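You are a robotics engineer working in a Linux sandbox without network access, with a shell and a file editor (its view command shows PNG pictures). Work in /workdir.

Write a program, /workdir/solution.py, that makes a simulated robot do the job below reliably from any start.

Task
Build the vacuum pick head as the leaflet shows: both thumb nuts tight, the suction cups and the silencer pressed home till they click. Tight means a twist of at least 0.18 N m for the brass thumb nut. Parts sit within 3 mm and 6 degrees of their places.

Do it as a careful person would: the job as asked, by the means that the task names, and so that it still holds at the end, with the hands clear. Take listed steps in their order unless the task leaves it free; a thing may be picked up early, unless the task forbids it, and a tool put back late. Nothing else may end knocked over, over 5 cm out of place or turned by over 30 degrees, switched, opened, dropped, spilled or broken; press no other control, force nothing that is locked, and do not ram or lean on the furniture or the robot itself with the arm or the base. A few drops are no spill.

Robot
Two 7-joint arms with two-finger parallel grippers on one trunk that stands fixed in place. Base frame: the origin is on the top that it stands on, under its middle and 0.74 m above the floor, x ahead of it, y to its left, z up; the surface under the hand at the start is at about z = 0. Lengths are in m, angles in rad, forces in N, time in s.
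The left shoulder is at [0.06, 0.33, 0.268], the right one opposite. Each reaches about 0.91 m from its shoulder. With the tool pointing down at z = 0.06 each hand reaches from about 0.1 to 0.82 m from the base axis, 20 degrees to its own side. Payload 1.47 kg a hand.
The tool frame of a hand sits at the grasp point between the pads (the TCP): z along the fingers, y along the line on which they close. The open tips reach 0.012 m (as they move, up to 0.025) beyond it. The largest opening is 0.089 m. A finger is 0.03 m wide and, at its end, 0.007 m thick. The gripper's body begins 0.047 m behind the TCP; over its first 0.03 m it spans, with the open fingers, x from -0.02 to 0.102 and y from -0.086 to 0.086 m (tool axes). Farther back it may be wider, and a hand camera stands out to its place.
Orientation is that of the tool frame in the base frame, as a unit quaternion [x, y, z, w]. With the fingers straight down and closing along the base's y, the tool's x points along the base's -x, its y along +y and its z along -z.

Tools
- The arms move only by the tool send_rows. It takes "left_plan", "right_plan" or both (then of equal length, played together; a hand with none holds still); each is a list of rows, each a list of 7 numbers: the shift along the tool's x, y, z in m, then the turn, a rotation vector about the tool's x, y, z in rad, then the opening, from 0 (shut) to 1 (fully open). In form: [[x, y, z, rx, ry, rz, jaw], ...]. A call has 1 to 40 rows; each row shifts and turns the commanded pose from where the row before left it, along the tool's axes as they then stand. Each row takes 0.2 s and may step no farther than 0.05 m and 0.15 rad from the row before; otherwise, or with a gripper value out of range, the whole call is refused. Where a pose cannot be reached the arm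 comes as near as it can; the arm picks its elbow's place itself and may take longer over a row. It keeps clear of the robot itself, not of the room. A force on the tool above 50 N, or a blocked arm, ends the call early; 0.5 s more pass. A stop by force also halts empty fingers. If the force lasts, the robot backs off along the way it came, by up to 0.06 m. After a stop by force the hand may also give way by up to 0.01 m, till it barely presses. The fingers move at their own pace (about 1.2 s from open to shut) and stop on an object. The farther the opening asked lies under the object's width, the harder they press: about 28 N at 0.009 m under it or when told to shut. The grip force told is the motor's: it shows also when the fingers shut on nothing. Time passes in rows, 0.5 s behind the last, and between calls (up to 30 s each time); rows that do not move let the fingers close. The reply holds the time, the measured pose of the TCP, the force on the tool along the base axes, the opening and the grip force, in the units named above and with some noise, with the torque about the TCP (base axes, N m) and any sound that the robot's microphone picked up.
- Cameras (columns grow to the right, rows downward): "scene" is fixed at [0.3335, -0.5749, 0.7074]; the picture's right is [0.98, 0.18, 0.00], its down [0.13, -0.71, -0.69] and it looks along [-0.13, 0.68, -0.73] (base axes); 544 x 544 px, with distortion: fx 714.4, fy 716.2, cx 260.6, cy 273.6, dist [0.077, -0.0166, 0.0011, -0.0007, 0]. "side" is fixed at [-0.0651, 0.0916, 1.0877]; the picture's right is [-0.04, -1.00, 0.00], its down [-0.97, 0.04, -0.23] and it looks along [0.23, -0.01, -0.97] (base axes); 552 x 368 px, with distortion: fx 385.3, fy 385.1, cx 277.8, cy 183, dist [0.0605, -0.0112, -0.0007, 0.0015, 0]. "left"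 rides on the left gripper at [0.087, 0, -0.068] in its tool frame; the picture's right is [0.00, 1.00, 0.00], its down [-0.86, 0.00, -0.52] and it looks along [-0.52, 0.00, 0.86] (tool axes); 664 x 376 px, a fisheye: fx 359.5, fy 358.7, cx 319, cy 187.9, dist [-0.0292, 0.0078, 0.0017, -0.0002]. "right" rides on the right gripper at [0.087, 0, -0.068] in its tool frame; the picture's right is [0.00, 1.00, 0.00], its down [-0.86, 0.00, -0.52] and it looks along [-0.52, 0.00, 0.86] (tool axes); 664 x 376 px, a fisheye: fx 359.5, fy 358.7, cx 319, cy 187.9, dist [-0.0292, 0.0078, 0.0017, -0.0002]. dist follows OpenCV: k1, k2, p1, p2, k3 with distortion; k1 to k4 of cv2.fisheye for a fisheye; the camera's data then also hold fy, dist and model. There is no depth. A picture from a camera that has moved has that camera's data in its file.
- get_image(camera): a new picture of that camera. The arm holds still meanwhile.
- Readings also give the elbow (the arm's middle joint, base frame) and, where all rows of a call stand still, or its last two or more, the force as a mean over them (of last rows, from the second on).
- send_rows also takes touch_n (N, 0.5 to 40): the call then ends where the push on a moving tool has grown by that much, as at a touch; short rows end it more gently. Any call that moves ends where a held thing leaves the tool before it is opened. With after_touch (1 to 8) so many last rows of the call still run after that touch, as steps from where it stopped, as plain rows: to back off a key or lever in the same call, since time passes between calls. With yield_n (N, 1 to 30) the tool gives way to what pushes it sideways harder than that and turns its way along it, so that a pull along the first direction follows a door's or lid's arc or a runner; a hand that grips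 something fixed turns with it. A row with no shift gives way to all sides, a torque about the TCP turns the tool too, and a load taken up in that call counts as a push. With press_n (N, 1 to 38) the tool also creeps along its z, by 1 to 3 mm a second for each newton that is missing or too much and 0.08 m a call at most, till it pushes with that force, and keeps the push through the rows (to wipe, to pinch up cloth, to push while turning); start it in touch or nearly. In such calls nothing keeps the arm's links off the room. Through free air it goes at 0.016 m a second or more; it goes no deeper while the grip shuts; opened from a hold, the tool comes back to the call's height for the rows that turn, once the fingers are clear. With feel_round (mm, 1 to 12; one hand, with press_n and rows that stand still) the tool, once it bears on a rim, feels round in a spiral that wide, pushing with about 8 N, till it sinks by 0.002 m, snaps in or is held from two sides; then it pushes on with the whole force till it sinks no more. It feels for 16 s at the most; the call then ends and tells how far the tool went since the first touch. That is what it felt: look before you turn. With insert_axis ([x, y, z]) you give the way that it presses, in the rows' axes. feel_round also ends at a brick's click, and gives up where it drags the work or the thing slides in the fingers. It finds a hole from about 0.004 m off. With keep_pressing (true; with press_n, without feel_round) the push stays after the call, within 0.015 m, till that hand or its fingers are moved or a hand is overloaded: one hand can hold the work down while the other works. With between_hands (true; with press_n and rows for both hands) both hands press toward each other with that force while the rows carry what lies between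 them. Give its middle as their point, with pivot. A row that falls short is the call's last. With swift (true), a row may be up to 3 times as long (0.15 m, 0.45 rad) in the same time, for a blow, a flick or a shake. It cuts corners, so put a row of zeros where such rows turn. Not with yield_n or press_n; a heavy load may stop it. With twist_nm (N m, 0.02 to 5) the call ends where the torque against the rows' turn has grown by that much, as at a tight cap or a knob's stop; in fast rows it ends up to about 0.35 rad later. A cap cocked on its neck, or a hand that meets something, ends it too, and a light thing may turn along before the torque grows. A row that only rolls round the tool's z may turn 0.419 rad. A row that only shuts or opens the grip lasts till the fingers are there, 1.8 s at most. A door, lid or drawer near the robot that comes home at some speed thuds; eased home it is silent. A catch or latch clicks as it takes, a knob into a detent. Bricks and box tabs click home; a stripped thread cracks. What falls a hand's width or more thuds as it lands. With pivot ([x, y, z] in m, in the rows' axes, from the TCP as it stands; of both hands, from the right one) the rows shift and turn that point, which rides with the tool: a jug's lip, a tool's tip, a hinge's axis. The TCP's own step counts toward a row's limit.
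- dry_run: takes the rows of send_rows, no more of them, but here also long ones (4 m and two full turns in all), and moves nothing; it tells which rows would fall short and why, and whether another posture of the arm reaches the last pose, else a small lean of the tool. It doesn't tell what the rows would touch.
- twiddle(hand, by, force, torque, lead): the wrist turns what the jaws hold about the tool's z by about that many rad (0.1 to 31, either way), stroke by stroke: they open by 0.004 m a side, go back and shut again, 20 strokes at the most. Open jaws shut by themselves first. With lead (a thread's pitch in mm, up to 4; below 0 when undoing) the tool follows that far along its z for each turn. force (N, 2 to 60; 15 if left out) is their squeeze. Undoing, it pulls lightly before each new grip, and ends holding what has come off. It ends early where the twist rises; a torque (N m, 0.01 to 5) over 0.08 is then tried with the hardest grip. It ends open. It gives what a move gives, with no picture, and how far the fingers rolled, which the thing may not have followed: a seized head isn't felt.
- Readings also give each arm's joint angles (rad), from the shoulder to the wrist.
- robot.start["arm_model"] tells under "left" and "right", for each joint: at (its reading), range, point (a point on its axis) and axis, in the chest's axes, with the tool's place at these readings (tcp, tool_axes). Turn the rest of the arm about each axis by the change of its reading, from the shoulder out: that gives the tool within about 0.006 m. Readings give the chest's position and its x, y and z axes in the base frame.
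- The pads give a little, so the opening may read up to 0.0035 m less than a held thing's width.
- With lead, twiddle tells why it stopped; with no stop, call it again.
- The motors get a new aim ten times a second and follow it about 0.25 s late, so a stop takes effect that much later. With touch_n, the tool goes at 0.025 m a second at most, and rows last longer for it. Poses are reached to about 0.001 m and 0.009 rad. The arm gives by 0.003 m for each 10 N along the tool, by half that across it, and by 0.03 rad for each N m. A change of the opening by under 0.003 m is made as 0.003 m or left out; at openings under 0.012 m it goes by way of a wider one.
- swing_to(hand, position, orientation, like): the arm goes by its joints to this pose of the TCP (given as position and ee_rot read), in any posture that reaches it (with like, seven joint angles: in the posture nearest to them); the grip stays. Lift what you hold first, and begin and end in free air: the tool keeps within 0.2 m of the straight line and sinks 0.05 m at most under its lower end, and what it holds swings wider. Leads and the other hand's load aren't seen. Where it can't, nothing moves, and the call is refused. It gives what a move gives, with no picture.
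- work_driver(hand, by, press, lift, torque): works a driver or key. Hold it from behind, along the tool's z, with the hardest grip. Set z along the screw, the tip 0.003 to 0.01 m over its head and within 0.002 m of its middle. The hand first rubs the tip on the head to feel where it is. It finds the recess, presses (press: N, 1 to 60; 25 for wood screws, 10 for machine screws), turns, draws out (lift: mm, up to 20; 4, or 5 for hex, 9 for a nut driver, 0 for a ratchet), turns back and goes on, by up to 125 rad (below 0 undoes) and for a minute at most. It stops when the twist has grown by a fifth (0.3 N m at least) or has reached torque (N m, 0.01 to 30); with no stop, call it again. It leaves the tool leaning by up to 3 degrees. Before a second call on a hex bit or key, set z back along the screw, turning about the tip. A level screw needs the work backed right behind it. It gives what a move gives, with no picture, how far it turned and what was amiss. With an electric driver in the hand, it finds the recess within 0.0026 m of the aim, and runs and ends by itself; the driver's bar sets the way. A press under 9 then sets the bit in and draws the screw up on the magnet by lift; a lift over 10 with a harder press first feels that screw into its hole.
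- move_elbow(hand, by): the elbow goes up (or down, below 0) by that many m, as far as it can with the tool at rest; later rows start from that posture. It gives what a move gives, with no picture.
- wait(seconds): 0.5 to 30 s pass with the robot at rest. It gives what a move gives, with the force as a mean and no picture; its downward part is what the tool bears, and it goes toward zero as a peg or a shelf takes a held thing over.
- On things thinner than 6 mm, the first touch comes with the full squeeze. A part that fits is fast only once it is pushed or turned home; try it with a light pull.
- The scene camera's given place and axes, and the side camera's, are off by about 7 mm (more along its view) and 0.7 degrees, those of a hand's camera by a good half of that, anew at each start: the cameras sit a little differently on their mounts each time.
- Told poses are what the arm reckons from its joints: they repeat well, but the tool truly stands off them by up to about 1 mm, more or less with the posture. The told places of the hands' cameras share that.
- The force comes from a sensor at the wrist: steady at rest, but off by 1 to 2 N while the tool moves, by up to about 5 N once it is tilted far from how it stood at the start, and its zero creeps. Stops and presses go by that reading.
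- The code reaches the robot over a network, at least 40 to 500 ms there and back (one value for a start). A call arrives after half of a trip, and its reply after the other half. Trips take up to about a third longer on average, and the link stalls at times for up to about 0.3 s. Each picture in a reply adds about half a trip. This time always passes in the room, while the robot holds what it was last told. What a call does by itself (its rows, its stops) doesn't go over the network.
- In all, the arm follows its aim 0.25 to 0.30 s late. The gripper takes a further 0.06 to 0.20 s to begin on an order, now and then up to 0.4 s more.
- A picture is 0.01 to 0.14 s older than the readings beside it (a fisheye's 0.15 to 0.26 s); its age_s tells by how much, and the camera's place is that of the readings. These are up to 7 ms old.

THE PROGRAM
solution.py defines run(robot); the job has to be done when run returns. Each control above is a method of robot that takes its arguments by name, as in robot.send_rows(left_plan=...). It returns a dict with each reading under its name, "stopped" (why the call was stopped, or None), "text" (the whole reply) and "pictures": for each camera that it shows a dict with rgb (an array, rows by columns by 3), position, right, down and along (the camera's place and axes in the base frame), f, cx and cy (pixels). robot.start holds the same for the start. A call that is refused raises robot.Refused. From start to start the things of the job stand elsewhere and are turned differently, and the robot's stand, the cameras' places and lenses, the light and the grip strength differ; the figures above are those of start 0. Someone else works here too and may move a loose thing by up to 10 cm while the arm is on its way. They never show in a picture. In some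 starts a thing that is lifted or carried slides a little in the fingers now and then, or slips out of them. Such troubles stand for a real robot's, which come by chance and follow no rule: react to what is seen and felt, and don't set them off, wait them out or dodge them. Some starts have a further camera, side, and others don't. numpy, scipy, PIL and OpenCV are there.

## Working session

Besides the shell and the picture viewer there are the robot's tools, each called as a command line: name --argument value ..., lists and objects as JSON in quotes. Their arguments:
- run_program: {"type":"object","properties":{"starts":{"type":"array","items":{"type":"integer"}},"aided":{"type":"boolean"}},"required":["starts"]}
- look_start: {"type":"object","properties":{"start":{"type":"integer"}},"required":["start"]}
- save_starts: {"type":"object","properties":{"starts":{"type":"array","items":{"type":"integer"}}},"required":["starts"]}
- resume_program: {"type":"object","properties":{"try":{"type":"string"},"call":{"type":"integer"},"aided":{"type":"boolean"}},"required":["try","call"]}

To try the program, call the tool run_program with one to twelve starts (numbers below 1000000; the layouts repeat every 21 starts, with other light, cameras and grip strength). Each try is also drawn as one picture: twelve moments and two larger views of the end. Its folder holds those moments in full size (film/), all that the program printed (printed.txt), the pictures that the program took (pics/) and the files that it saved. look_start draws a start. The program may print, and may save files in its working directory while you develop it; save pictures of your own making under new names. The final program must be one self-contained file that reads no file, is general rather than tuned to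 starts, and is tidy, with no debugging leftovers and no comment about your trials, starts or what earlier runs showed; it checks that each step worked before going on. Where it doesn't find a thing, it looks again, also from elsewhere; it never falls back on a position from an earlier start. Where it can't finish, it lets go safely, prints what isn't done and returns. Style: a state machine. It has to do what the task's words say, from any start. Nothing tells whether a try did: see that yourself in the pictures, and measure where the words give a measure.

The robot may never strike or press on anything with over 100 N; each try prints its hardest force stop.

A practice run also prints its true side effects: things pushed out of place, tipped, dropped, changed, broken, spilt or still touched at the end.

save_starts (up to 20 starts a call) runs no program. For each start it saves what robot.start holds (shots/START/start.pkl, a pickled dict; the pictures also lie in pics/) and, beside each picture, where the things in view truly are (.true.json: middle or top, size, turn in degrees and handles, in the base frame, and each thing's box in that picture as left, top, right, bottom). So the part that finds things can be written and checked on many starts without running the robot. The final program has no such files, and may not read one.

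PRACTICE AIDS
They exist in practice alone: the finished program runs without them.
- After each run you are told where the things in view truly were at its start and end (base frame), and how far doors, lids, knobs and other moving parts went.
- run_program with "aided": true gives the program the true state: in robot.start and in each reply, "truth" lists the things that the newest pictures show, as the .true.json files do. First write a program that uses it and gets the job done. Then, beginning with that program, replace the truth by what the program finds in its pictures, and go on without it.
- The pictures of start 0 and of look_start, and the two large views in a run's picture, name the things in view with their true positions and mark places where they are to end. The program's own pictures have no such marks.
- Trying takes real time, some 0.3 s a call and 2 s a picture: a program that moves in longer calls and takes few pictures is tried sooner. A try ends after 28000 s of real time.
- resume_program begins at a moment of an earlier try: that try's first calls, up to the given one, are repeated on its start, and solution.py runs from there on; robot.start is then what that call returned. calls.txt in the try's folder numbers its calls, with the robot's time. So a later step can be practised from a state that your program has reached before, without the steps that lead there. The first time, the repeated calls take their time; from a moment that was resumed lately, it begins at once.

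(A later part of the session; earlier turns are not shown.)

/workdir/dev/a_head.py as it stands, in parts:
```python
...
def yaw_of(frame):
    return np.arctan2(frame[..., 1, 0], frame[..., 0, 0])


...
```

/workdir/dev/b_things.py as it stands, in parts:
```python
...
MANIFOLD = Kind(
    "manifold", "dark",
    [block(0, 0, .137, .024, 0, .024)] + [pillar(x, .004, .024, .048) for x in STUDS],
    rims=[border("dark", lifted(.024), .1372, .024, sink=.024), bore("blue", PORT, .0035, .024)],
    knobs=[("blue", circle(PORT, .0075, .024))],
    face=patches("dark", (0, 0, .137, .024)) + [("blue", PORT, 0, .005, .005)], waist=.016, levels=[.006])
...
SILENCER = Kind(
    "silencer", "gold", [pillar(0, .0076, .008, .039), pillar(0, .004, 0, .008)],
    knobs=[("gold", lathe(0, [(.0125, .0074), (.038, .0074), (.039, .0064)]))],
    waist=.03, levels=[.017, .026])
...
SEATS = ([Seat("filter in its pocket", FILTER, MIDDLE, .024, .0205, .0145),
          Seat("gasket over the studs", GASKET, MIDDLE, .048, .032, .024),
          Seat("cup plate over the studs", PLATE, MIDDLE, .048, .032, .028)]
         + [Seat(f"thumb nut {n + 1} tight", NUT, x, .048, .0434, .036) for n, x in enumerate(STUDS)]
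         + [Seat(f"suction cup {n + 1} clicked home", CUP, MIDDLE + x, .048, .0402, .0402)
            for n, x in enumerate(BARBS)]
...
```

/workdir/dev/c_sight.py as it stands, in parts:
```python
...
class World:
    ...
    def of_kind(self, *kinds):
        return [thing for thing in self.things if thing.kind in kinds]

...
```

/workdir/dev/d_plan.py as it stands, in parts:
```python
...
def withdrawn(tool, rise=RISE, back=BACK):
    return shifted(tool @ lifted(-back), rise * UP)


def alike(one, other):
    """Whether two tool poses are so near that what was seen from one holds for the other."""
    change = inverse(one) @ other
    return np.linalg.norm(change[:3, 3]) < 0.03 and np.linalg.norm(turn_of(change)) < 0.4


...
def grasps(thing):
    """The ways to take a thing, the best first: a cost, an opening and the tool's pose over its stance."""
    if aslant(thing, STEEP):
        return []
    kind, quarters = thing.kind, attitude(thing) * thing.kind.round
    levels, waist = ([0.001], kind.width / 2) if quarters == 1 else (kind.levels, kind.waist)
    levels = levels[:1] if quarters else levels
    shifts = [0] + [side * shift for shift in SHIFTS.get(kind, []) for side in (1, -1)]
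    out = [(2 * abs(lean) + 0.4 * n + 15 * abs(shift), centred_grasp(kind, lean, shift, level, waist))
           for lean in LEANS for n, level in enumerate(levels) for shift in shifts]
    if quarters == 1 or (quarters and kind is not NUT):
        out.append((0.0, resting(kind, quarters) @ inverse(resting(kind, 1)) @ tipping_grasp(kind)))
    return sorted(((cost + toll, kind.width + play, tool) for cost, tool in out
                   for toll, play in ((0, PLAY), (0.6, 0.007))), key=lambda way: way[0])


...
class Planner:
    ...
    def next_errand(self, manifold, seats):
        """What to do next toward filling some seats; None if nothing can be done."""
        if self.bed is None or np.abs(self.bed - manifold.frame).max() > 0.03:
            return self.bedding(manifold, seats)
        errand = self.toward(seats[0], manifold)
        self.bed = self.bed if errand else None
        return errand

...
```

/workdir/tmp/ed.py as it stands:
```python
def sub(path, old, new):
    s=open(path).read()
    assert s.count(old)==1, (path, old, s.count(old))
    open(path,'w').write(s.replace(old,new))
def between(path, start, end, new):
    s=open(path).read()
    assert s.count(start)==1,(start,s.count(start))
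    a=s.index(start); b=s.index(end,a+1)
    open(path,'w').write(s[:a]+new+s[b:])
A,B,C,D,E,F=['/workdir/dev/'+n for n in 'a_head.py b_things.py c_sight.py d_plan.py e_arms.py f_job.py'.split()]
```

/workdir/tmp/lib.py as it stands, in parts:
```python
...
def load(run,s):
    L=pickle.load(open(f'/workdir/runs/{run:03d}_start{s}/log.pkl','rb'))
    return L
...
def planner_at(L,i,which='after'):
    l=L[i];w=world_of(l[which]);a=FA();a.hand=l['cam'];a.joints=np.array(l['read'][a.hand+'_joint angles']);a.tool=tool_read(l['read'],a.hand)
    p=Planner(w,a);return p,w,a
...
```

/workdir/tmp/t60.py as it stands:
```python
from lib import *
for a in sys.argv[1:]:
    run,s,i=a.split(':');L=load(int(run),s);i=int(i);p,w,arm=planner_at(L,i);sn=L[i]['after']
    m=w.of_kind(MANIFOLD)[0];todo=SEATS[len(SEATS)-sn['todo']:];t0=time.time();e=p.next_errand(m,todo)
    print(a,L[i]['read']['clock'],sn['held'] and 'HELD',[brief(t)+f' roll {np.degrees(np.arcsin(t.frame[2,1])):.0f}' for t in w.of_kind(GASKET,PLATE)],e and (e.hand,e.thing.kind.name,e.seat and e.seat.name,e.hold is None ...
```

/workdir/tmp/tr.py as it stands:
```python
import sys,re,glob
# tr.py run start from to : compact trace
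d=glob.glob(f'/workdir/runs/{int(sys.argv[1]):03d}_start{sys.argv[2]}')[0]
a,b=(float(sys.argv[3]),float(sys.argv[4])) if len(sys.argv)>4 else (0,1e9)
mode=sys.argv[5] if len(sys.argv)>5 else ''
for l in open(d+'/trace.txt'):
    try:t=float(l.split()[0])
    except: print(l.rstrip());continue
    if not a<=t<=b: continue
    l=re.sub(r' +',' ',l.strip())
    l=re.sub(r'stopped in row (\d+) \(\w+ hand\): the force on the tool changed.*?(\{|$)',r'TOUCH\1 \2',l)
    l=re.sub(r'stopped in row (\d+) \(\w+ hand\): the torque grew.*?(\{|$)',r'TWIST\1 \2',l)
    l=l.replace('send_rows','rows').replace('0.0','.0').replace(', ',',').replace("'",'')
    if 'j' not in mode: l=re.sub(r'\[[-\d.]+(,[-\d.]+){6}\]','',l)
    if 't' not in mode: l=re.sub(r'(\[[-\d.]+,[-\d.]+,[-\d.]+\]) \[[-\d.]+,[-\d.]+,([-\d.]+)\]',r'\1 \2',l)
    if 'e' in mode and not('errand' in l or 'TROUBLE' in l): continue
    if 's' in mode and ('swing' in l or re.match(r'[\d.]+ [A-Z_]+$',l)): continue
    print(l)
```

View /workdir/tmp/m.png

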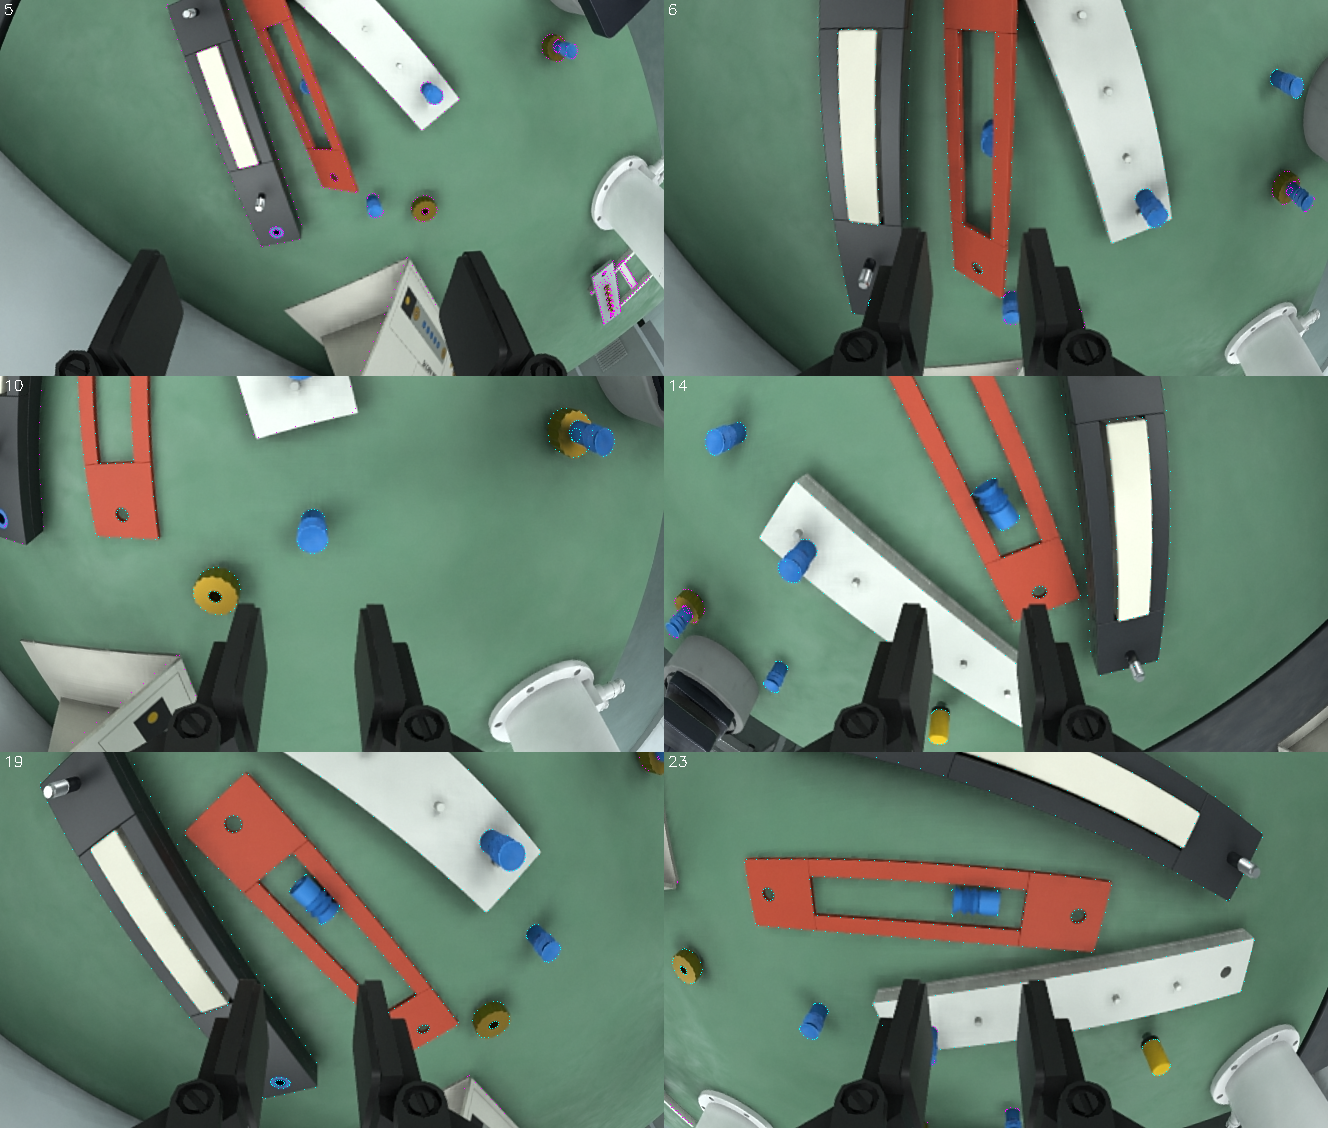

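```bash
cd /workdir/tmp; export OMP_NUM_THREADS=1; cat > e9.py <<'EOF'
from ed import *
sub(D,"""    levels, waist = ([0.001], kind.width / 2) if quarters == 1 else (kind.levels, kind.waist)
    levels = levels[:1] if quarters else levels
""","""    levels, waist = [(kind.levels, kind.waist), ([0.001, 0.0055], kind.width / 2), (kind.levels[:1], kind.waist)][quarters]
""")
EOF
python e9.py; python t60.py 29:158:10 29:158:14 29:158:19 29:158:23; python tr.py 28 152 695 775 | cut -c1-220 | grep -v swing; python tr.py 28 150 0 2000 e | cut -c1-120 | awk 'NR%2==0'
```

```text
29:158:10 277.7 None ['cup plat[144, 561, 17] roll 0', 'gasket[320, -49, 2]* roll 0'] ('left', 'suction cup', None, False, np.float64(7.9), array([ 0.149, -0.126,  0.008])) 7.8
29:158:14 339.0 None ['cup plat[144, 561, 17] roll 0', 'gasket[331, -38, 2]* roll -0'] ('left', 'suction cup', None, False, np.float64(8.2), array([ 0.148, -0.123,  0.008])) 7.2
29:158:19 407.7 None ['cup plat[144, 561, 17] roll 0', 'gasket[325, -23, 1]* roll 0'] ('left', 'suction cup', None, False, np.float64(7.8), array([ 0.148, -0.12 ,  0.008])) 6.9
29:158:23 458.5 None ['cup plat[144, 561, 17] roll 0', 'gasket[312, -19, 1]* roll -0'] ('left', 'suction cup', None, False, np.float64(8.2), array([ 0.148, -0.12 ,  0.008])) 6.9
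695.4 rows l 2 [0.2908 .0836 .0762] [-3.8,4.1,15.2] -.01 .0151  {heard: snap}
696.7 rows l 2 [0.2908 .0836 .0762] [-0.8,1.1,7.4] -.01 .0151 
698.0 rows l 2 [0.2907 .0836 .0762] [2.3,-2.2,-0.2] -.02 .0151 
698.0 RELEASE
698.0 off suction cup 3 clicked home [0.1,0.4,0.3]
699.6 rows l 1 [0.2901 .0844 .0762] [0.1,-0.2,0.3] -.01 .0307 
701.3 rows l 4 [0.2897 .0847 0.1608] [-0.1,-0.2,-0.1] -.01 .0307 
702.7 picture 41
702.7 CHOOSE
702.7 errand left suction cup att 0 -> suction cup 4 clicked home cost 3.6 open .031 lean -30 [.0223 0.4178 .0344] [0.2976 .0595 .0400] cpu 0.3
702.7 APPROACH
710.7 picture 42
710.7 CHOOSE
710.7 errand left suction cup att 0 -> suction cup 4 clicked home cost 3.4 open .031 lean -30 [.0228 0.4170 .0344] [0.2976 .0595 .0400] cpu 0.3
710.7 GRASP
710.7 dry_run left hand would fall short: row 5 (row 5: the arm would meet the robots body; short by .02 m and .0 rad; no clear posture reaches the last pose from here)
710.7 TROUBLE GRASP the arm cannot go all the way down
710.7 RECOVER
715.4 picture 43
715.4 CHOOSE
715.4 errand left suction cup att 0 -> suction cup 4 clicked home cost 1.7 open .031 lean 0 [0.1982 0.5846 .0361] [0.2976 .0595 .0400] cpu 1.2
715.4 APPROACH
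721.2 picture 44
721.2 CHOOSE
721.2 errand left suction cup att 0 -> suction cup 4 clicked home cost 1.2 open .031 lean 0 [0.1969 0.5838 .0361] [0.2976 .0595 .0400] cpu 0.3
721.2 GRASP
724.5 rows l 4 [0.1966 0.5838 .0558] [0.2,-0.2,0.6] -.02 .0307 
726.6 rows l 6 {touch_n: 4} [0.1964 0.5837 .0366] [0.2,-0.2,0.5] -.01 .0307 
728.4 rows l 1 [0.1964 0.5836 .0366] [0.2,-0.1,0.6] .0 .0144 
730.1 rows l 4 [0.1966 0.5837 0.1215] [0.2,.0,0.6] -.01 .0144 
730.1 CARRY
734.8 picture 45
734.8 INSERT
737.8 rows l 5 [0.2978 .0578 .0914] [0.1,-0.2,0.2] -.01 .0149 
740.6 rows l 9 {touch_n: 3} [0.2980 .0578 .0775] [-0.1,.0,0.9] -.01 .0151  TOUCH9 
740.6 PRESS
741.9 rows l 2 [0.2981 .0576 .0773] [-3.1,3.2,10.1] -.01 .0151 
743.3 rows l 2 [0.2977 .0581 .0762] [-4.5,5.2,17.3] -.01 .0151  {heard: snap}
744.6 rows l 2 [0.2976 .0582 .0762] [-0.6,0.8,7.1] -.01 .0151 
746.0 rows l 2 [0.2976 .0582 .0762] [2.0,-1.7,2.6] .0 .0151 
747.1 rows l 1 [0.2975 .0582 .0762] [3.1,-2.8,0.1] -.01 .0151 
748.2 rows l 1 [0.2976 .0582 .0762] [-0.3,-3.1,1.0] .0 .0151 
748.2 RELEASE
748.2 off suction cup 4 clicked home [0.1,-0.2,0.5]
749.7 rows l 1 [0.2981 .0591 .0763] [.0,-0.2,0.2] -.01 .0307 
751.5 rows l 4 [0.2978 .0595 0.1613] [0.1,-0.4,0.3] -.01 .0307 
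752.9 picture 46
752.9 CHOOSE
752.9 errand left suction cup att 0 -> suction cup 5 clicked home cost 3.9 open .031 lean -30 [.0228 0.4170 .0344] [0.3039 .0342 .0405] cpu 0.3
752.9 APPROACH
760.6 picture 47
760.6 CHOOSE
760.6 errand left suction cup att 0 -> suction cup 5 clicked home cost 3.4 open .031 lean -30 [.0228 0.4169 .0344] [0.3039 .0342 .0405] cpu 0.3
760.6 GRASP
760.6 dry_run left hand would fall short: row 5 (row 5: the arm would meet the robots body; short by .02 m and .0 rad; no clear posture reaches the last pose from here)
760.6 TROUBLE GRASP the arm cannot go all the way down
760.6 RECOVER
765.2 picture 48
765.2 CHOOSE
765.2 errand left suction cup att 0 -> suction cup 5 clicked home cost 5.5 open .031 lean -30 [.0244 0.4175 .0344] [0.3039 .0342 .0405] cpu 0.5
765.2 GRASP
769.0 rows l 5 [.0223 0.4272 .0517] [.0,-0.6,0.6] -.01 .0307 
771.0 rows l 5 {touch_n: 4} [.0246 0.4176 .0342] [0.3,-0.5,0.3] -.03 .0307 
772.7 rows l 1 [.0246 0.4177 .0342] [0.4,-0.4,0.3] -.04 .0144 
774.8 rows l 6 [.0159 0.4446 0.1144] [0.1,-0.1,.0] -.02 .0144 
774.8 CARRY
72.3 errand left manifold att 0 -> aside cost 3.2 open .064 lean 30 [0.1597 0.2308 .0321] [0.3400 -0.1800 .0000] cpu 1.8
122.9 errand right filter att 0 -> filter in its pocket cost 2.5 open .038 lean 0 [.0781 0.1379 .0279] [0.3400 -0.2057 .
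155.3 errand left gasket att 0 -> gasket over the studs cost 2.0 open .064 lean -15 [.0270 0.5484 .0320] [0.3403 -0.2045
193.5 errand left cup plate att 0 -> cup plate over the studs cost 2.0 open .064 lean -15 [0.1949 0.5326 .0254] [0.3400 
227.6 errand left thumb nut att 0 -> thumb nut 1 tight cost 1.2 open .044 lean 0 [0.3459 .0249 .0319] [0.3387 -0.3032 .0
332.6 errand left thumb nut att 0 -> thumb nut 2 tight cost 1.7 open .044 lean 0 [0.2420 0.1971 .0319] [0.3394 -0.1081 .
437.1 errand left suction cup att 0 -> suction cup 1 clicked home cost 1.5 open .031 lean 15 [0.2109 -0.2223 .0331] [0.3
474.1 errand left suction cup att 0 -> suction cup 2 clicked home cost 1.4 open .031 lean 15 [.0231 -0.1430 .0331] [0.33
521.2 errand left suction cup att 0 -> suction cup 3 clicked home cost 1.7 open .031 lean 15 [.0298 .0995 .0331] [0.3391
571.1 errand left suction cup att 0 -> suction cup 4 clicked home cost 2.2 open .031 lean -15 [.0065 0.1786 .0331] [0.33
614.2 errand left suction cup att 0 -> suction cup 5 clicked home cost 1.4 open .031 lean 0 [0.3367 0.3108 .0361] [0.338
661.2 errand left silencer att 0 -> silencer clicked home cost 3.2 open .031 lean -30 [.0797 -.0226 .0454] [0.3394 -.057
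675.5 errand left silencer att 0 -> silencer clicked home cost 3.7 open .031 lean -30 [.0797 -.0223 .0454] [0.3394 -.057
693.3 errand left silencer att 0 -> silencer clicked home cost 3.7 open .031 lean -30 [.0796 -.0224 .0454] [0.3394 -.057
711.2 errand left silencer att 0 -> silencer clicked home cost 3.7 open .031 lean -30 [.0798 -.0225 .0454] [0.3394 -.057
729.0 errand left silencer att 0 -> silencer clicked home cost 3.8 open .031 lean -30 [.0795 -.0223 .0454] [0.3394 -.057
746.9 errand left silencer att 0 -> silencer clicked home cost 3.7 open .031 lean -30 [.0796 -.0225 .0454] [0.3394 -.057
764.6 errand left silencer att 0 -> silencer clicked home cost 3.8 open .031 lean -30 [.0795 -.0222 .0454] [0.3394 -.057
782.2 errand left silencer att 0 -> silencer clicked home cost 3.7 open .031 lean -30 [.0799 -.0221 .0454] [0.3394 -.057
799.9 errand left silencer att 0 -> silencer clicked home cost 3.8 open .031 lean -30 [.0795 -.0221 .0454] [0.3394 -.057
817.8 errand left silencer att 0 -> silencer clicked home cost 3.7 open .031 lean -30 [.0796 -.0223 .0454] [0.3394 -.057
835.5 errand left silencer att 0 -> silencer clicked home cost 3.8 open .031 lean -30 [.0795 -.0223 .0454] [0.3394 -.057
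854.8 errand left silencer att 0 -> silencer clicked home cost 3.7 open .031 lean -30 [.0796 -.0223 .0454] [0.3394 -.057
872.7 errand left silencer att 0 -> silencer clicked home cost 3.8 open .031 lean -30 [.0793 -.0225 .0454] [0.3394 -.057
891.5 errand left silencer att 0 -> silencer clicked home cost 3.7 open .031 lean -30 [.0798 -.0223 .0454] [0.3394 -.057
911.8 errand left silencer att 0 -> silencer clicked home cost 3.8 open .031 lean -30 [.0794 -.0224 .0454] [0.3394 -.057
931.7 errand left silencer att 0 -> silencer clicked home cost 3.7 open .031 lean -30 [.0799 -.0224 .0454] [0.3394 -.057
950.3 errand left silencer att 0 -> silencer clicked home cost 3.7 open .031 lean -30 [.0796 -.0224 .0454] [0.3394 -.057
970.2 errand left silencer att 0 -> silencer clicked home cost 3.7 open .031 lean -30 [.0798 -.0223 .0454] [0.3394 -.057
988.4 errand left silencer att 0 -> silencer clicked home cost 3.7 open .031 lean -30 [.0797 -.0222 .0454] [0.3394 -.057
```

```bash
cd /workdir/tmp; export OMP_NUM_THREADS=1; cat > t76.py <<'EOF'
from lib import *
L=load(28,150)
for i in (50,51,52):
    for daring in (0,.0005,.001):
        p,w,a=planner_at(L,i);p.daring=daring;m=w.of_kind(MANIFOLD)[0];p.bed=m.frame
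        e=p.next_errand(m,SEATS[-1:]);s=w.of_kind(SILENCER)[0]
        print(i,daring,(1e3*s.middle).round(1),round(e.cost,2),np.degrees(yaw_of(e.pick)).round(),'here',np.degrees(yaw_of(a.tool)).round(),alike(withdrawn(e.pick),a.tool))
EOF
python t76.py
```

```text
50 0 [ 72.4 -20.   19.5] 4.33 165.0 here -15.0 False
50 0.0005 [ 72.4 -20.   19.5] 3.18 -15.0 here -15.0 True
50 0.001 [ 72.4 -20.   19.5] 3.18 -15.0 here -15.0 True
51 0 [ 73.3 -20.8  19.5] 3.74 -15.0 here 165.0 False
51 0.0005 [ 73.3 -20.8  19.5] 3.74 -15.0 here 165.0 False
51 0.001 [ 73.3 -20.8  19.5] 3.74 -15.0 here 165.0 False
52 0 [ 72.5 -19.9  19.5] 4.32 165.0 here -15.0 False
52 0.0005 [ 72.5 -19.9  19.5] 3.17 -15.0 here -15.0 True
52 0.001 [ 72.5 -19.9  19.5] 3.17 -15.0 here -15.0 True
```

```bash
cd /workdir && cat build.sh && wc -l dev/*.py
```

```text
#!/bin/sh
# build.sh [final]
cd /workdir
if [ "$1" = final ]; then cat dev/[a-f]_*.py > solution.py; else cat dev/[a-f]_*.py dev/z_log.py > solution.py; fi
python -m pyflakes solution.py 2>/dev/null; python -c "import ast;ast.parse(open('solution.py').read())"; wc -l solution.py
   229 dev/a_head.py
   284 dev/b_things.py
   609 dev/c_sight.py
   555 dev/d_plan.py
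    34 dev/e1.py
    12 dev/e2.py
    38 dev/e3.py
    39 dev/e4.py
   122 dev/e5.py
   155 dev/e_arms.py
   435 dev/f_job.py
    30 dev/x_drop.py
    13 dev/x_lift.py
    32 dev/x_post.py
    35 dev/x_survey.py
    69 dev/xlib.py
    69 dev/z_log.py
  2760 total
```

```bash
cd /workdir && cat dev/f_job.py
```

```text
# ----------------------------------------------------------------- the job

SURVEY_STOPS = [(64, 0.014), (11, 0.03), (-42, 0.06), (-95, WIDEST)]  # headings, and openings for calibrating
LEAD, TIGHT = 0.00125, 0.3  # of the studs' thread, and the twist given to the nuts
PUSH = {CUP: 24, SILENCER: 26}
WEIGHT = {MANIFOLD: 6.6, PLATE: 2.4}
RUBS = rad([90, 0, 45, 135, 90])  # the ways in which a flat part that hangs is rubbed, from the manifold's length
MOST_TROUBLES, MOST_STEPS, SPARE_LOOKS = 14, 400, 4  # for each seat; the looks are for parts that can wait


class State(enum.Enum):
    SURVEY = enum.auto()    # look over the whole table and calibrate the hand cameras
    CHOOSE = enum.auto()    # decide on the next errand
    SEARCH = enum.auto()    # look elsewhere for a part that is missing
    INSPECT = enum.auto()   # look from a new side at things for which no errand is found
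    APPROACH = enum.auto()  # hover over the errand's part and look at it
    DRAG = enum.auto()      # draw a part that cannot be gripped out of its tight place
    GRASP = enum.auto()
    CARRY = enum.auto()     # bring the part over its target and look at both
    SET_DOWN = enum.auto()
    LAY_IN = enum.auto()    # a flat part
    INSERT = enum.auto()    # a round part
    PRESS = enum.auto()
    SCREW = enum.auto()
    RELEASE = enum.auto()   # let go, back off and see whether the part stays
    RECOVER = enum.auto()
    FINISH = enum.auto()
    END = enum.auto()


class Job:
    """The state machine. One arm works at a time; the other one is parked."""

    def __init__(self, robot):
        self.arms = {hand: Arm(robot, hand) for hand in HANDS}
        self.arm = self.arms["right"]
        self.world = self.planner = self.errand = self.view = None
        self.todo = list(SEATS)
        self.holding = self.retaken = False
        self.way_out = []  # poses that lead the hand from its work back into free air
        self.leads = {}    # for each missing kind, the places that have yet to be looked at
        self.troubles = self.steps = self.looks = self.tries = 0

    def run(self):
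        state = State.SURVEY
        while state is not State.END:
            self.steps += 1
            if self.troubles > MOST_TROUBLES or self.steps > MOST_STEPS:
                state = State.FINISH
            try:
                state = getattr(self, state.name.lower())()
            except Exception as trouble:
                print(f"{state.name}: {trouble}")
                self.troubles += 1
                state = State.END if state is State.FINISH else State.RECOVER
        print("Not done: " + ", ".join(seat.name for seat in self.todo) if self.todo else "The pick head is built.")

    # What the states share.

    @property
    def manifold(self):
        return next(iter(self.world.of_kind(MANIFOLD)), None)

    def snapshot(self, arm):
        """A picture with the pose, the opening and the parts of the robot that go with it."""
        picture, other = arm.picture(), self.arms[OTHER[arm.hand]]
        own = arm_at(arm.hand, arm.joints)[1][BEAD_LINK < 3]
        return picture, arm.tool, arm.opening, np.vstack([FIXED_BEADS, arm_beads(other.hand, other.joints), own])

    def look(self):
        arm, errand = self.arm, self.errand
        self.view = View(*self.snapshot(arm), arm.mount, arm.tint)
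        if self.holding:
            errand.thing.frame = arm.tool @ errand.hold
            found = fit_held(self.view, errand.thing)
            errand.thing.fresh = found.quality > 0.5
            if errand.thing.fresh and distance(found.frame, errand.thing.frame) > 0.0018 * errand.thing.kind.round:
                errand.thing.frame, errand.hold = found.frame, inverse(arm.tool) @ found.frame
        seat = next(iter(self.todo), None)
        self.world.look(self.view, [errand.thing] if self.holding else [], seat)
        fitted = self.manifold.fitted if self.manifold else {}
        if seat in fitted and not seat.kind.round and seat.is_home(fitted[seat]):
            self.tick_off(seat)

    def travel(self, hand, tool, goal=None):
        """Bring a hand to a pose; if it doesn't get there, the goal that this was for takes the blame."""
        if hand != self.arm.hand:
            self.travel(self.arm.hand, parked(self.arm.hand))
            self.arm = self.planner.arm = self.arms[hand]
        load = place_beads(self.errand.hold, self.errand.thing.beads()) if self.holding else NO_LOAD
        try:
            self.arm.travel(self.planner.space(hand, self.world.things), tool, load)
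        except Trouble as trouble:
            self.check_grip()
            self.blame(tool if goal is None else goal, trouble)
        self.check_grip()

    def descend(self, way, goal):
        """Go down to a goal by some poses, if the arm can; the same poses will lead it out again."""
        if not self.arm.reaches([*way, goal]):
            self.blame(goal, "the arm cannot go all the way down")
        self.way_out = way[::-1]
        self.arm.move(*way)

    def back_off(self):
        way, self.way_out = [tool for tool in self.way_out if tool[2, 3] > self.arm.aim[2, 3] + 0.001], []
        if way:
            self.arm.move(*way)

    def blame(self, tool, why):
        """Give up on a tool pose, so that the planner prefers others."""
        self.planner.failures.append((self.arm.hand, tool))
        raise Trouble(why)

    def check_grip(self):
        if self.holding and not self.arm.grips(self.errand.thing.kind):
            raise Trouble(f"the {self.errand.thing.kind.name} is not in the fingers")

    def short_of(self, height):
        """How far the held part's underside is above a height."""
        return self.arm.tool[2, 3] - self.errand.place[2, 3] + self.errand.seat.home - height

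    def come_to_entry(self, goal):
        """Bring the held part just above its seat, unless it has been taken up there."""
        seat, place = self.errand.seat, self.errand.place
        if not self.retaken:
            entry = withdrawn(place, seat.entry - seat.home + 0.007 + 0.005 * (not seat.kind.round), 0)
            self.descend([withdrawn(place), withdrawn(place, RISE, 0), entry], goal)
        self.way_out = [withdrawn(place, RISE, 0), withdrawn(place)]
        self.check_grip()

    def check_entry(self):
        seat = self.errand.seat
        self.check_grip()
        if self.short_of(max(seat.entry - 0.003, seat.sunk + 0.003)) > 0:
            self.tries += 1
            self.blame(self.errand.place, f"the {seat.kind.name} does not find its way in")

    def tick_off(self, seat):
        self.todo.remove(seat)
        self.manifold.fitted[seat] = seat.place
        self.troubles = self.steps = self.looks = 0
        self.planner.failures, self.planner.tried, self.leads = [], [], {}

    def lacking(self):
        """The kinds of which fewer are known than the job still needs, the most urgent first."""
        fitted = self.manifold.fitted if self.manifold else {}
        needed = [MANIFOLD] + [seat.kind for seat in self.todo if seat not in fitted]
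        return [kind for kind in dict.fromkeys(needed) if len(self.world.of_kind(kind)) < needed.count(kind)]

    # The states. Each returns the next one.

    def survey(self):
        for arm in self.arms.values():
            arm.move(shifted(arm.aim, max(HIGH - arm.aim[2, 3], 0.001) * UP))
        self.arm, other = sorted(self.arms.values(), key=lambda arm: arm.joints[0])
        views = []
        for arm, idle, stops in ((other, self.arm, SURVEY_STOPS), (self.arm, other, SURVEY_STOPS[::-1])):
            idle.travel(Space(idle.hand, [], arm.joints), parked(idle.hand))
            shots = []
            for heading, opening in stops:
                tool = around_base(arm.hand, 0.33, rad(heading + 7 * self.troubles), HIGH, rad(12))
                arm.travel(Space(arm.hand, [], idle.joints), tool)
                arm.grip(opening)
                shots.append(self.snapshot(arm))
            arm.tint = table_colour([shot[0] for shot in shots])
            seen = [View(*shot, MOUNT, arm.tint) for shot in shots]
            arm.mount = calibrate(seen)
            for view in seen:
                view.aim(arm.mount)
            views += seen
        self.world = World(views)
        self.planner = Planner(self.world, self.arm)
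        return State.CHOOSE

    def choose(self):
        if not self.todo:
            return State.FINISH
        self.leads = {kind: self.leads.get(kind) for kind in self.lacking()}
        seat, manifold = self.todo[0], self.manifold
        if not manifold or not (seat in manifold.fitted or self.world.of_kind(seat.kind)):
            kind = seat.kind if manifold else MANIFOLD
            if self.leads[kind] != []:
                return State.SEARCH
            print(f"No {kind.name} is to be found.")
            return State.FINISH
        if self.looks < SPARE_LOOKS and any(leads != [] for leads in self.leads.values()):
            self.looks += 1
            return State.SEARCH
        self.planner.daring = min(0.0005 * self.troubles, 0.004)
        errand = self.planner.next_errand(manifold, self.todo)
        if not errand:
            return State.INSPECT
        self.errand = errand
        hover = withdrawn(self.errand.pick)
        if not (self.view and self.errand.hand == self.arm.hand and alike(hover, self.view.tool)):
            return State.APPROACH
        if not self.errand.thing.fresh:
            if self.errand.thing in self.world.of_kind(NUT, CUP, SILENCER) and self.troubles % 2:
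                self.world.lose(self.errand.thing)
            self.blame(self.errand.pick, f"the {self.errand.thing.kind.name} does not show clearly")
        return State.DRAG if self.errand.hold is None else State.GRASP

    def search(self):
        kind = next(kind for kind, leads in self.leads.items() if leads != [])
        leads = self.leads[kind] = self.leads[kind] or self.planner.leads(kind)
        while leads:
            point, far = leads[0]
            vantage = self.planner.vantage(point, far)
            leads[:] = [(other, span) for other, span in leads if span != far or np.linalg.norm(other - point) > 0.05]
            if vantage:
                self.travel(*vantage)
                self.arm.grip(WIDEST)
                self.look()
                points = np.array([point] + [other for other, _ in leads])
                shown = self.view.shows(points, Solids.of(self.world.of_kind(*FLAT_KINDS)))[1:]
                leads[:] = [(other, span) for (other, span), seen in zip(leads, shown)
                            if not seen or np.linalg.norm(other - self.view.eye) > span + 0.16]
                break
        return State.CHOOSE

    def inspect(self):
        seat = self.todo[0]
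        things = self.world.of_kind(seat.kind) + [self.manifold] + self.planner.neighbours(self.manifold)
        del self.planner.failures[:len(self.planner.failures) // 3]
        vantage = self.planner.vantage(things[self.troubles % len(things)].middle, 0.14)
        if vantage:
            self.planner.failures.append(vantage)
            self.travel(*vantage)
            self.arm.grip(WIDEST)
        raise Trouble(f"no way is found to bring a {seat.kind.name} to its seat")

    def approach(self):
        self.travel(self.errand.hand, withdrawn(self.errand.pick), self.errand.pick)
        self.arm.grip(self.errand.opening)
        self.look()
        return State.CHOOSE

    def drag(self):
        arm, errand = self.arm, self.errand
        way = errand.target[:3, 3] - errand.thing.frame[:3, 3]
        lowest = errand.pick[2, 3] - lowest_corner(errand.pick, 0.0) + 0.001
        self.planner.failures.append((arm.hand, errand.pick))
        arm.grip(0)
        self.descend([withdrawn(errand.pick), withdrawn(errand.pick, 0.015, 0)], errand.pick)
        for _ in range(5):
            arm.lower(lowest, 6)
            arm.feel(shifted(arm.aim, way / 5), 15)
        errand.thing.frame = errand.target
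        self.way_out = [withdrawn(arm.aim, RISE, 0), withdrawn(errand.pick)]
        self.back_off()
        arm.grip(errand.opening)
        self.look()
        return State.CHOOSE

    def grasp(self):
        arm, errand = self.arm, self.errand
        pick, kind = errand.pick, errand.thing.kind
        arm.grip(errand.opening)
        self.descend([withdrawn(pick), withdrawn(pick, 0), withdrawn(pick, 0, BACK / 2)], pick)
        if arm.feel(pick, 4) and distance(arm.tool, pick) > 0.002:
            self.blame(pick, f"the fingers met something above the {kind.name}")
        arm.grip(0)
        if not arm.grips(kind):
            self.blame(pick, f"the fingers shut on {arm.opening:.4f} m instead of the {kind.name}")
        errand.hold = shifted(errand.hold, carry(inverse(arm.tool), pick[:3, 3]) * [1, 0, 1])
        self.holding, self.retaken = True, errand.thing not in self.world.things
        self.tries, arm.clicked = 0, False
        if self.retaken:
            height = self.manifold.fitted.pop(errand.seat)[2, 3]
            errand.target = shifted(arm.aim @ errand.hold, (errand.seat.home - height) * UP)
            return State.INSERT if kind.round else State.LAY_IN
        self.world.things.remove(errand.thing)
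        clear = shifted(pick, escape(errand.thing))
        self.way_out = [withdrawn(pick, SKIM, 0), withdrawn(clear, SKIM, 0)] if distance(pick, clear) else []
        self.way_out += [withdrawn(clear, RISE if pick[2, 3] > 0.05 else LIFT, 0), withdrawn(clear)]
        self.back_off()
        self.check_grip()
        return State.CARRY

    def carry(self):
        self.tries, self.retaken = self.tries + 1, False
        if self.tries > 4 and self.errand.seat:
            self.errand = self.planner.renewed(replace(self.errand, seat=None, target=None), self.manifold)
        planned = self.errand.place
        self.travel(self.errand.hand, self.planner.lookout(self.errand), planned)
        self.look()
        self.errand = errand = self.planner.renewed(self.errand, self.manifold)
        if not alike(errand.place, planned):
            return State.CARRY
        if not errand.seat:
            return State.SET_DOWN
        if not self.manifold.fresh:
            self.blame(planned, "the manifold does not show clearly")
        if errand.thing.kind.round:
            return State.INSERT
        if not errand.thing.fresh:
            self.tries += 2
            raise Trouble(f"the {errand.thing.kind.name} does not show in the fingers as it should")
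        return State.LAY_IN

    def set_down(self):
        arm, place = self.arm, self.errand.place
        self.descend([withdrawn(place), withdrawn(place, LIFT, 0)], place)
        self.check_grip()
        if arm.feel(shifted(place, -0.003 * UP), 3, 0.003) and arm.tool[2, 3] > place[2, 3] + 0.002:
            arm.bear(3 + WEIGHT.get(self.errand.thing.kind, 0), leash=arm.tool[2, 3] - place[2, 3])
        if arm.tool[2, 3] > place[2, 3] + 0.008:
            self.errand.target = None
            self.blame(place, f"the {self.errand.thing.kind.name} met something above the table")
        return State.RELEASE

    def lay_in(self):
        arm, seat, place = self.arm, self.errand.seat, self.errand.place
        sunk = shifted(place, 0 if self.retaken else (seat.sunk - seat.home) * UP)
        sunk = above(sunk, seat.kind.width, MANIFOLD.top + 0.0005)
        self.come_to_entry(sunk)
        for turn in RUBS:
            if not arm.lower(sunk[2, 3], 7):
                break
            self.check_grip()
            arm.rub(self.manifold.frame[:3, :3] @ about(2, turn)[:3, 0] * 0.003)
        else:
            self.check_entry()
        return State.RELEASE

    def insert(self):
        arm, seat, place = self.arm, self.errand.seat, self.errand.place
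        sunk = shifted(place, (seat.sunk - seat.home) * UP)
        self.come_to_entry(sunk)
        if self.short_of(seat.sunk) > 0:
            arm.feel(shifted(sunk, -0.002 * UP), 3, 0.002)
        if self.short_of(seat.sunk) > 0.002:
            arm.bear(8)
            if self.short_of(seat.sunk) > 0.003:
                arm.feel_round(PUSH.get(seat.kind, 8))
            arm.bear(0)
        self.check_entry()
        if self.short_of(seat.sunk) > 0.003:
            return State.RELEASE
        return State.SCREW if seat.kind is NUT else State.PRESS

    def press(self):
        arm, seat = self.arm, self.errand.seat
        for more in (0, 9):
            if not arm.clicked:
                arm.bear(PUSH[seat.kind] + more)
        arm.bear(0)
        if self.retaken and not arm.clicked:
            if not arm.bear(-4, leash=0.003):
                self.blame(self.errand.place, f"the {seat.kind.name} does not click and comes off")
            arm.bear(0)
        if arm.clicked or self.retaken:
            self.tick_off(seat)
        return State.RELEASE

    def screw(self):
        arm, errand, seat = self.arm, self.errand, self.errand.seat
        first, last = self.planner.stroke(arm, errand.opening)
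        free_turn = 2 * np.pi * self.short_of(seat.home) / LEAD
        lowest, turned = errand.place[2, 3], 0.0
        self.holding, self.way_out = False, [withdrawn(errand.place)]
        self.manifold.fitted[seat] = lifted(seat.sunk, seat.x)
        while turned < free_turn + 20:
            start, angle = arm.wrist, last - arm.wrist
            lead = np.clip(2 * np.pi * (arm.aim[2, 3] - lowest) / max(angle, 0.1), 0, LEAD)
            stopped = angle > 0.1 and arm.roll(angle, 0.4 if turned + angle < free_turn - 3 else 0.2, lead, twist_nm=0.12)
            turned += arm.wrist - start
            for _ in range(10 * stopped):
                if arm.torque[2] > TIGHT or arm.wrist > last + 0.1:
                    break
                arm.roll(0.05, 0.025)
            if stopped and arm.torque[2] > 0.8 * TIGHT:
                self.tick_off(seat)
                return State.RELEASE
            arm.grip(NUT.width + 0.009)
            arm.roll(first - arm.wrist, 0.41)
            arm.grip(0)
            if not arm.grips(NUT):
                break
        raise Trouble("the thumb nut does not draw tight")

    def release(self):
        arm, errand = self.arm, self.errand
        thing, seat = errand.thing, errand.seat
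        self.holding, self.way_out = False, [withdrawn(arm.aim, 0), withdrawn(arm.aim)]
        if not seat:
            thing.frame = stance(replace(thing, frame=errand.target)) if aslant(thing) else errand.target
            self.world.things.append(thing)
            self.planner.tried.append(thing.middle)
        elif seat in self.todo:
            self.manifold.fitted[seat] = lifted(max(self.short_of(0), seat.home + 0.004), seat.x)
        arm.grip(errand.opening)
        self.back_off()
        self.look()
        if seat in self.todo:
            raise Trouble(f"the {seat.kind.name} is not home")
        return State.CHOOSE

    def recover(self):
        arm = self.arm
        arm.call("wait", seconds=0.5)
        if not self.planner:
            return State.SURVEY
        if self.holding and not arm.grips(self.errand.thing.kind):
            self.holding = False
            self.errand.thing.frame = arm.tool @ self.errand.hold
            self.world.lose(self.errand.thing)
        if not self.holding and arm.width == 0:
            arm.grip(max(self.errand.opening, arm.opening + 0.007))
        self.back_off()
        if self.holding:
            self.errand = self.planner.renewed(self.errand, self.manifold)
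            return State.CARRY
        self.look()
        return State.CHOOSE

    def finish(self):
        arm = self.arm
        if self.holding:
            start = arm.aim
            arm.feel(shifted(start, -min(start[2, 3], 0.15) * UP), 3)
            self.holding, self.way_out = False, [withdrawn(arm.aim, 0), withdrawn(arm.aim)]
        if arm.width == 0:
            arm.grip(arm.opening + 0.01)
        self.back_off()
        if self.planner:
            self.travel(arm.hand, parked(arm.hand))
        return State.END


def run(robot):
    Job(robot).run()
```

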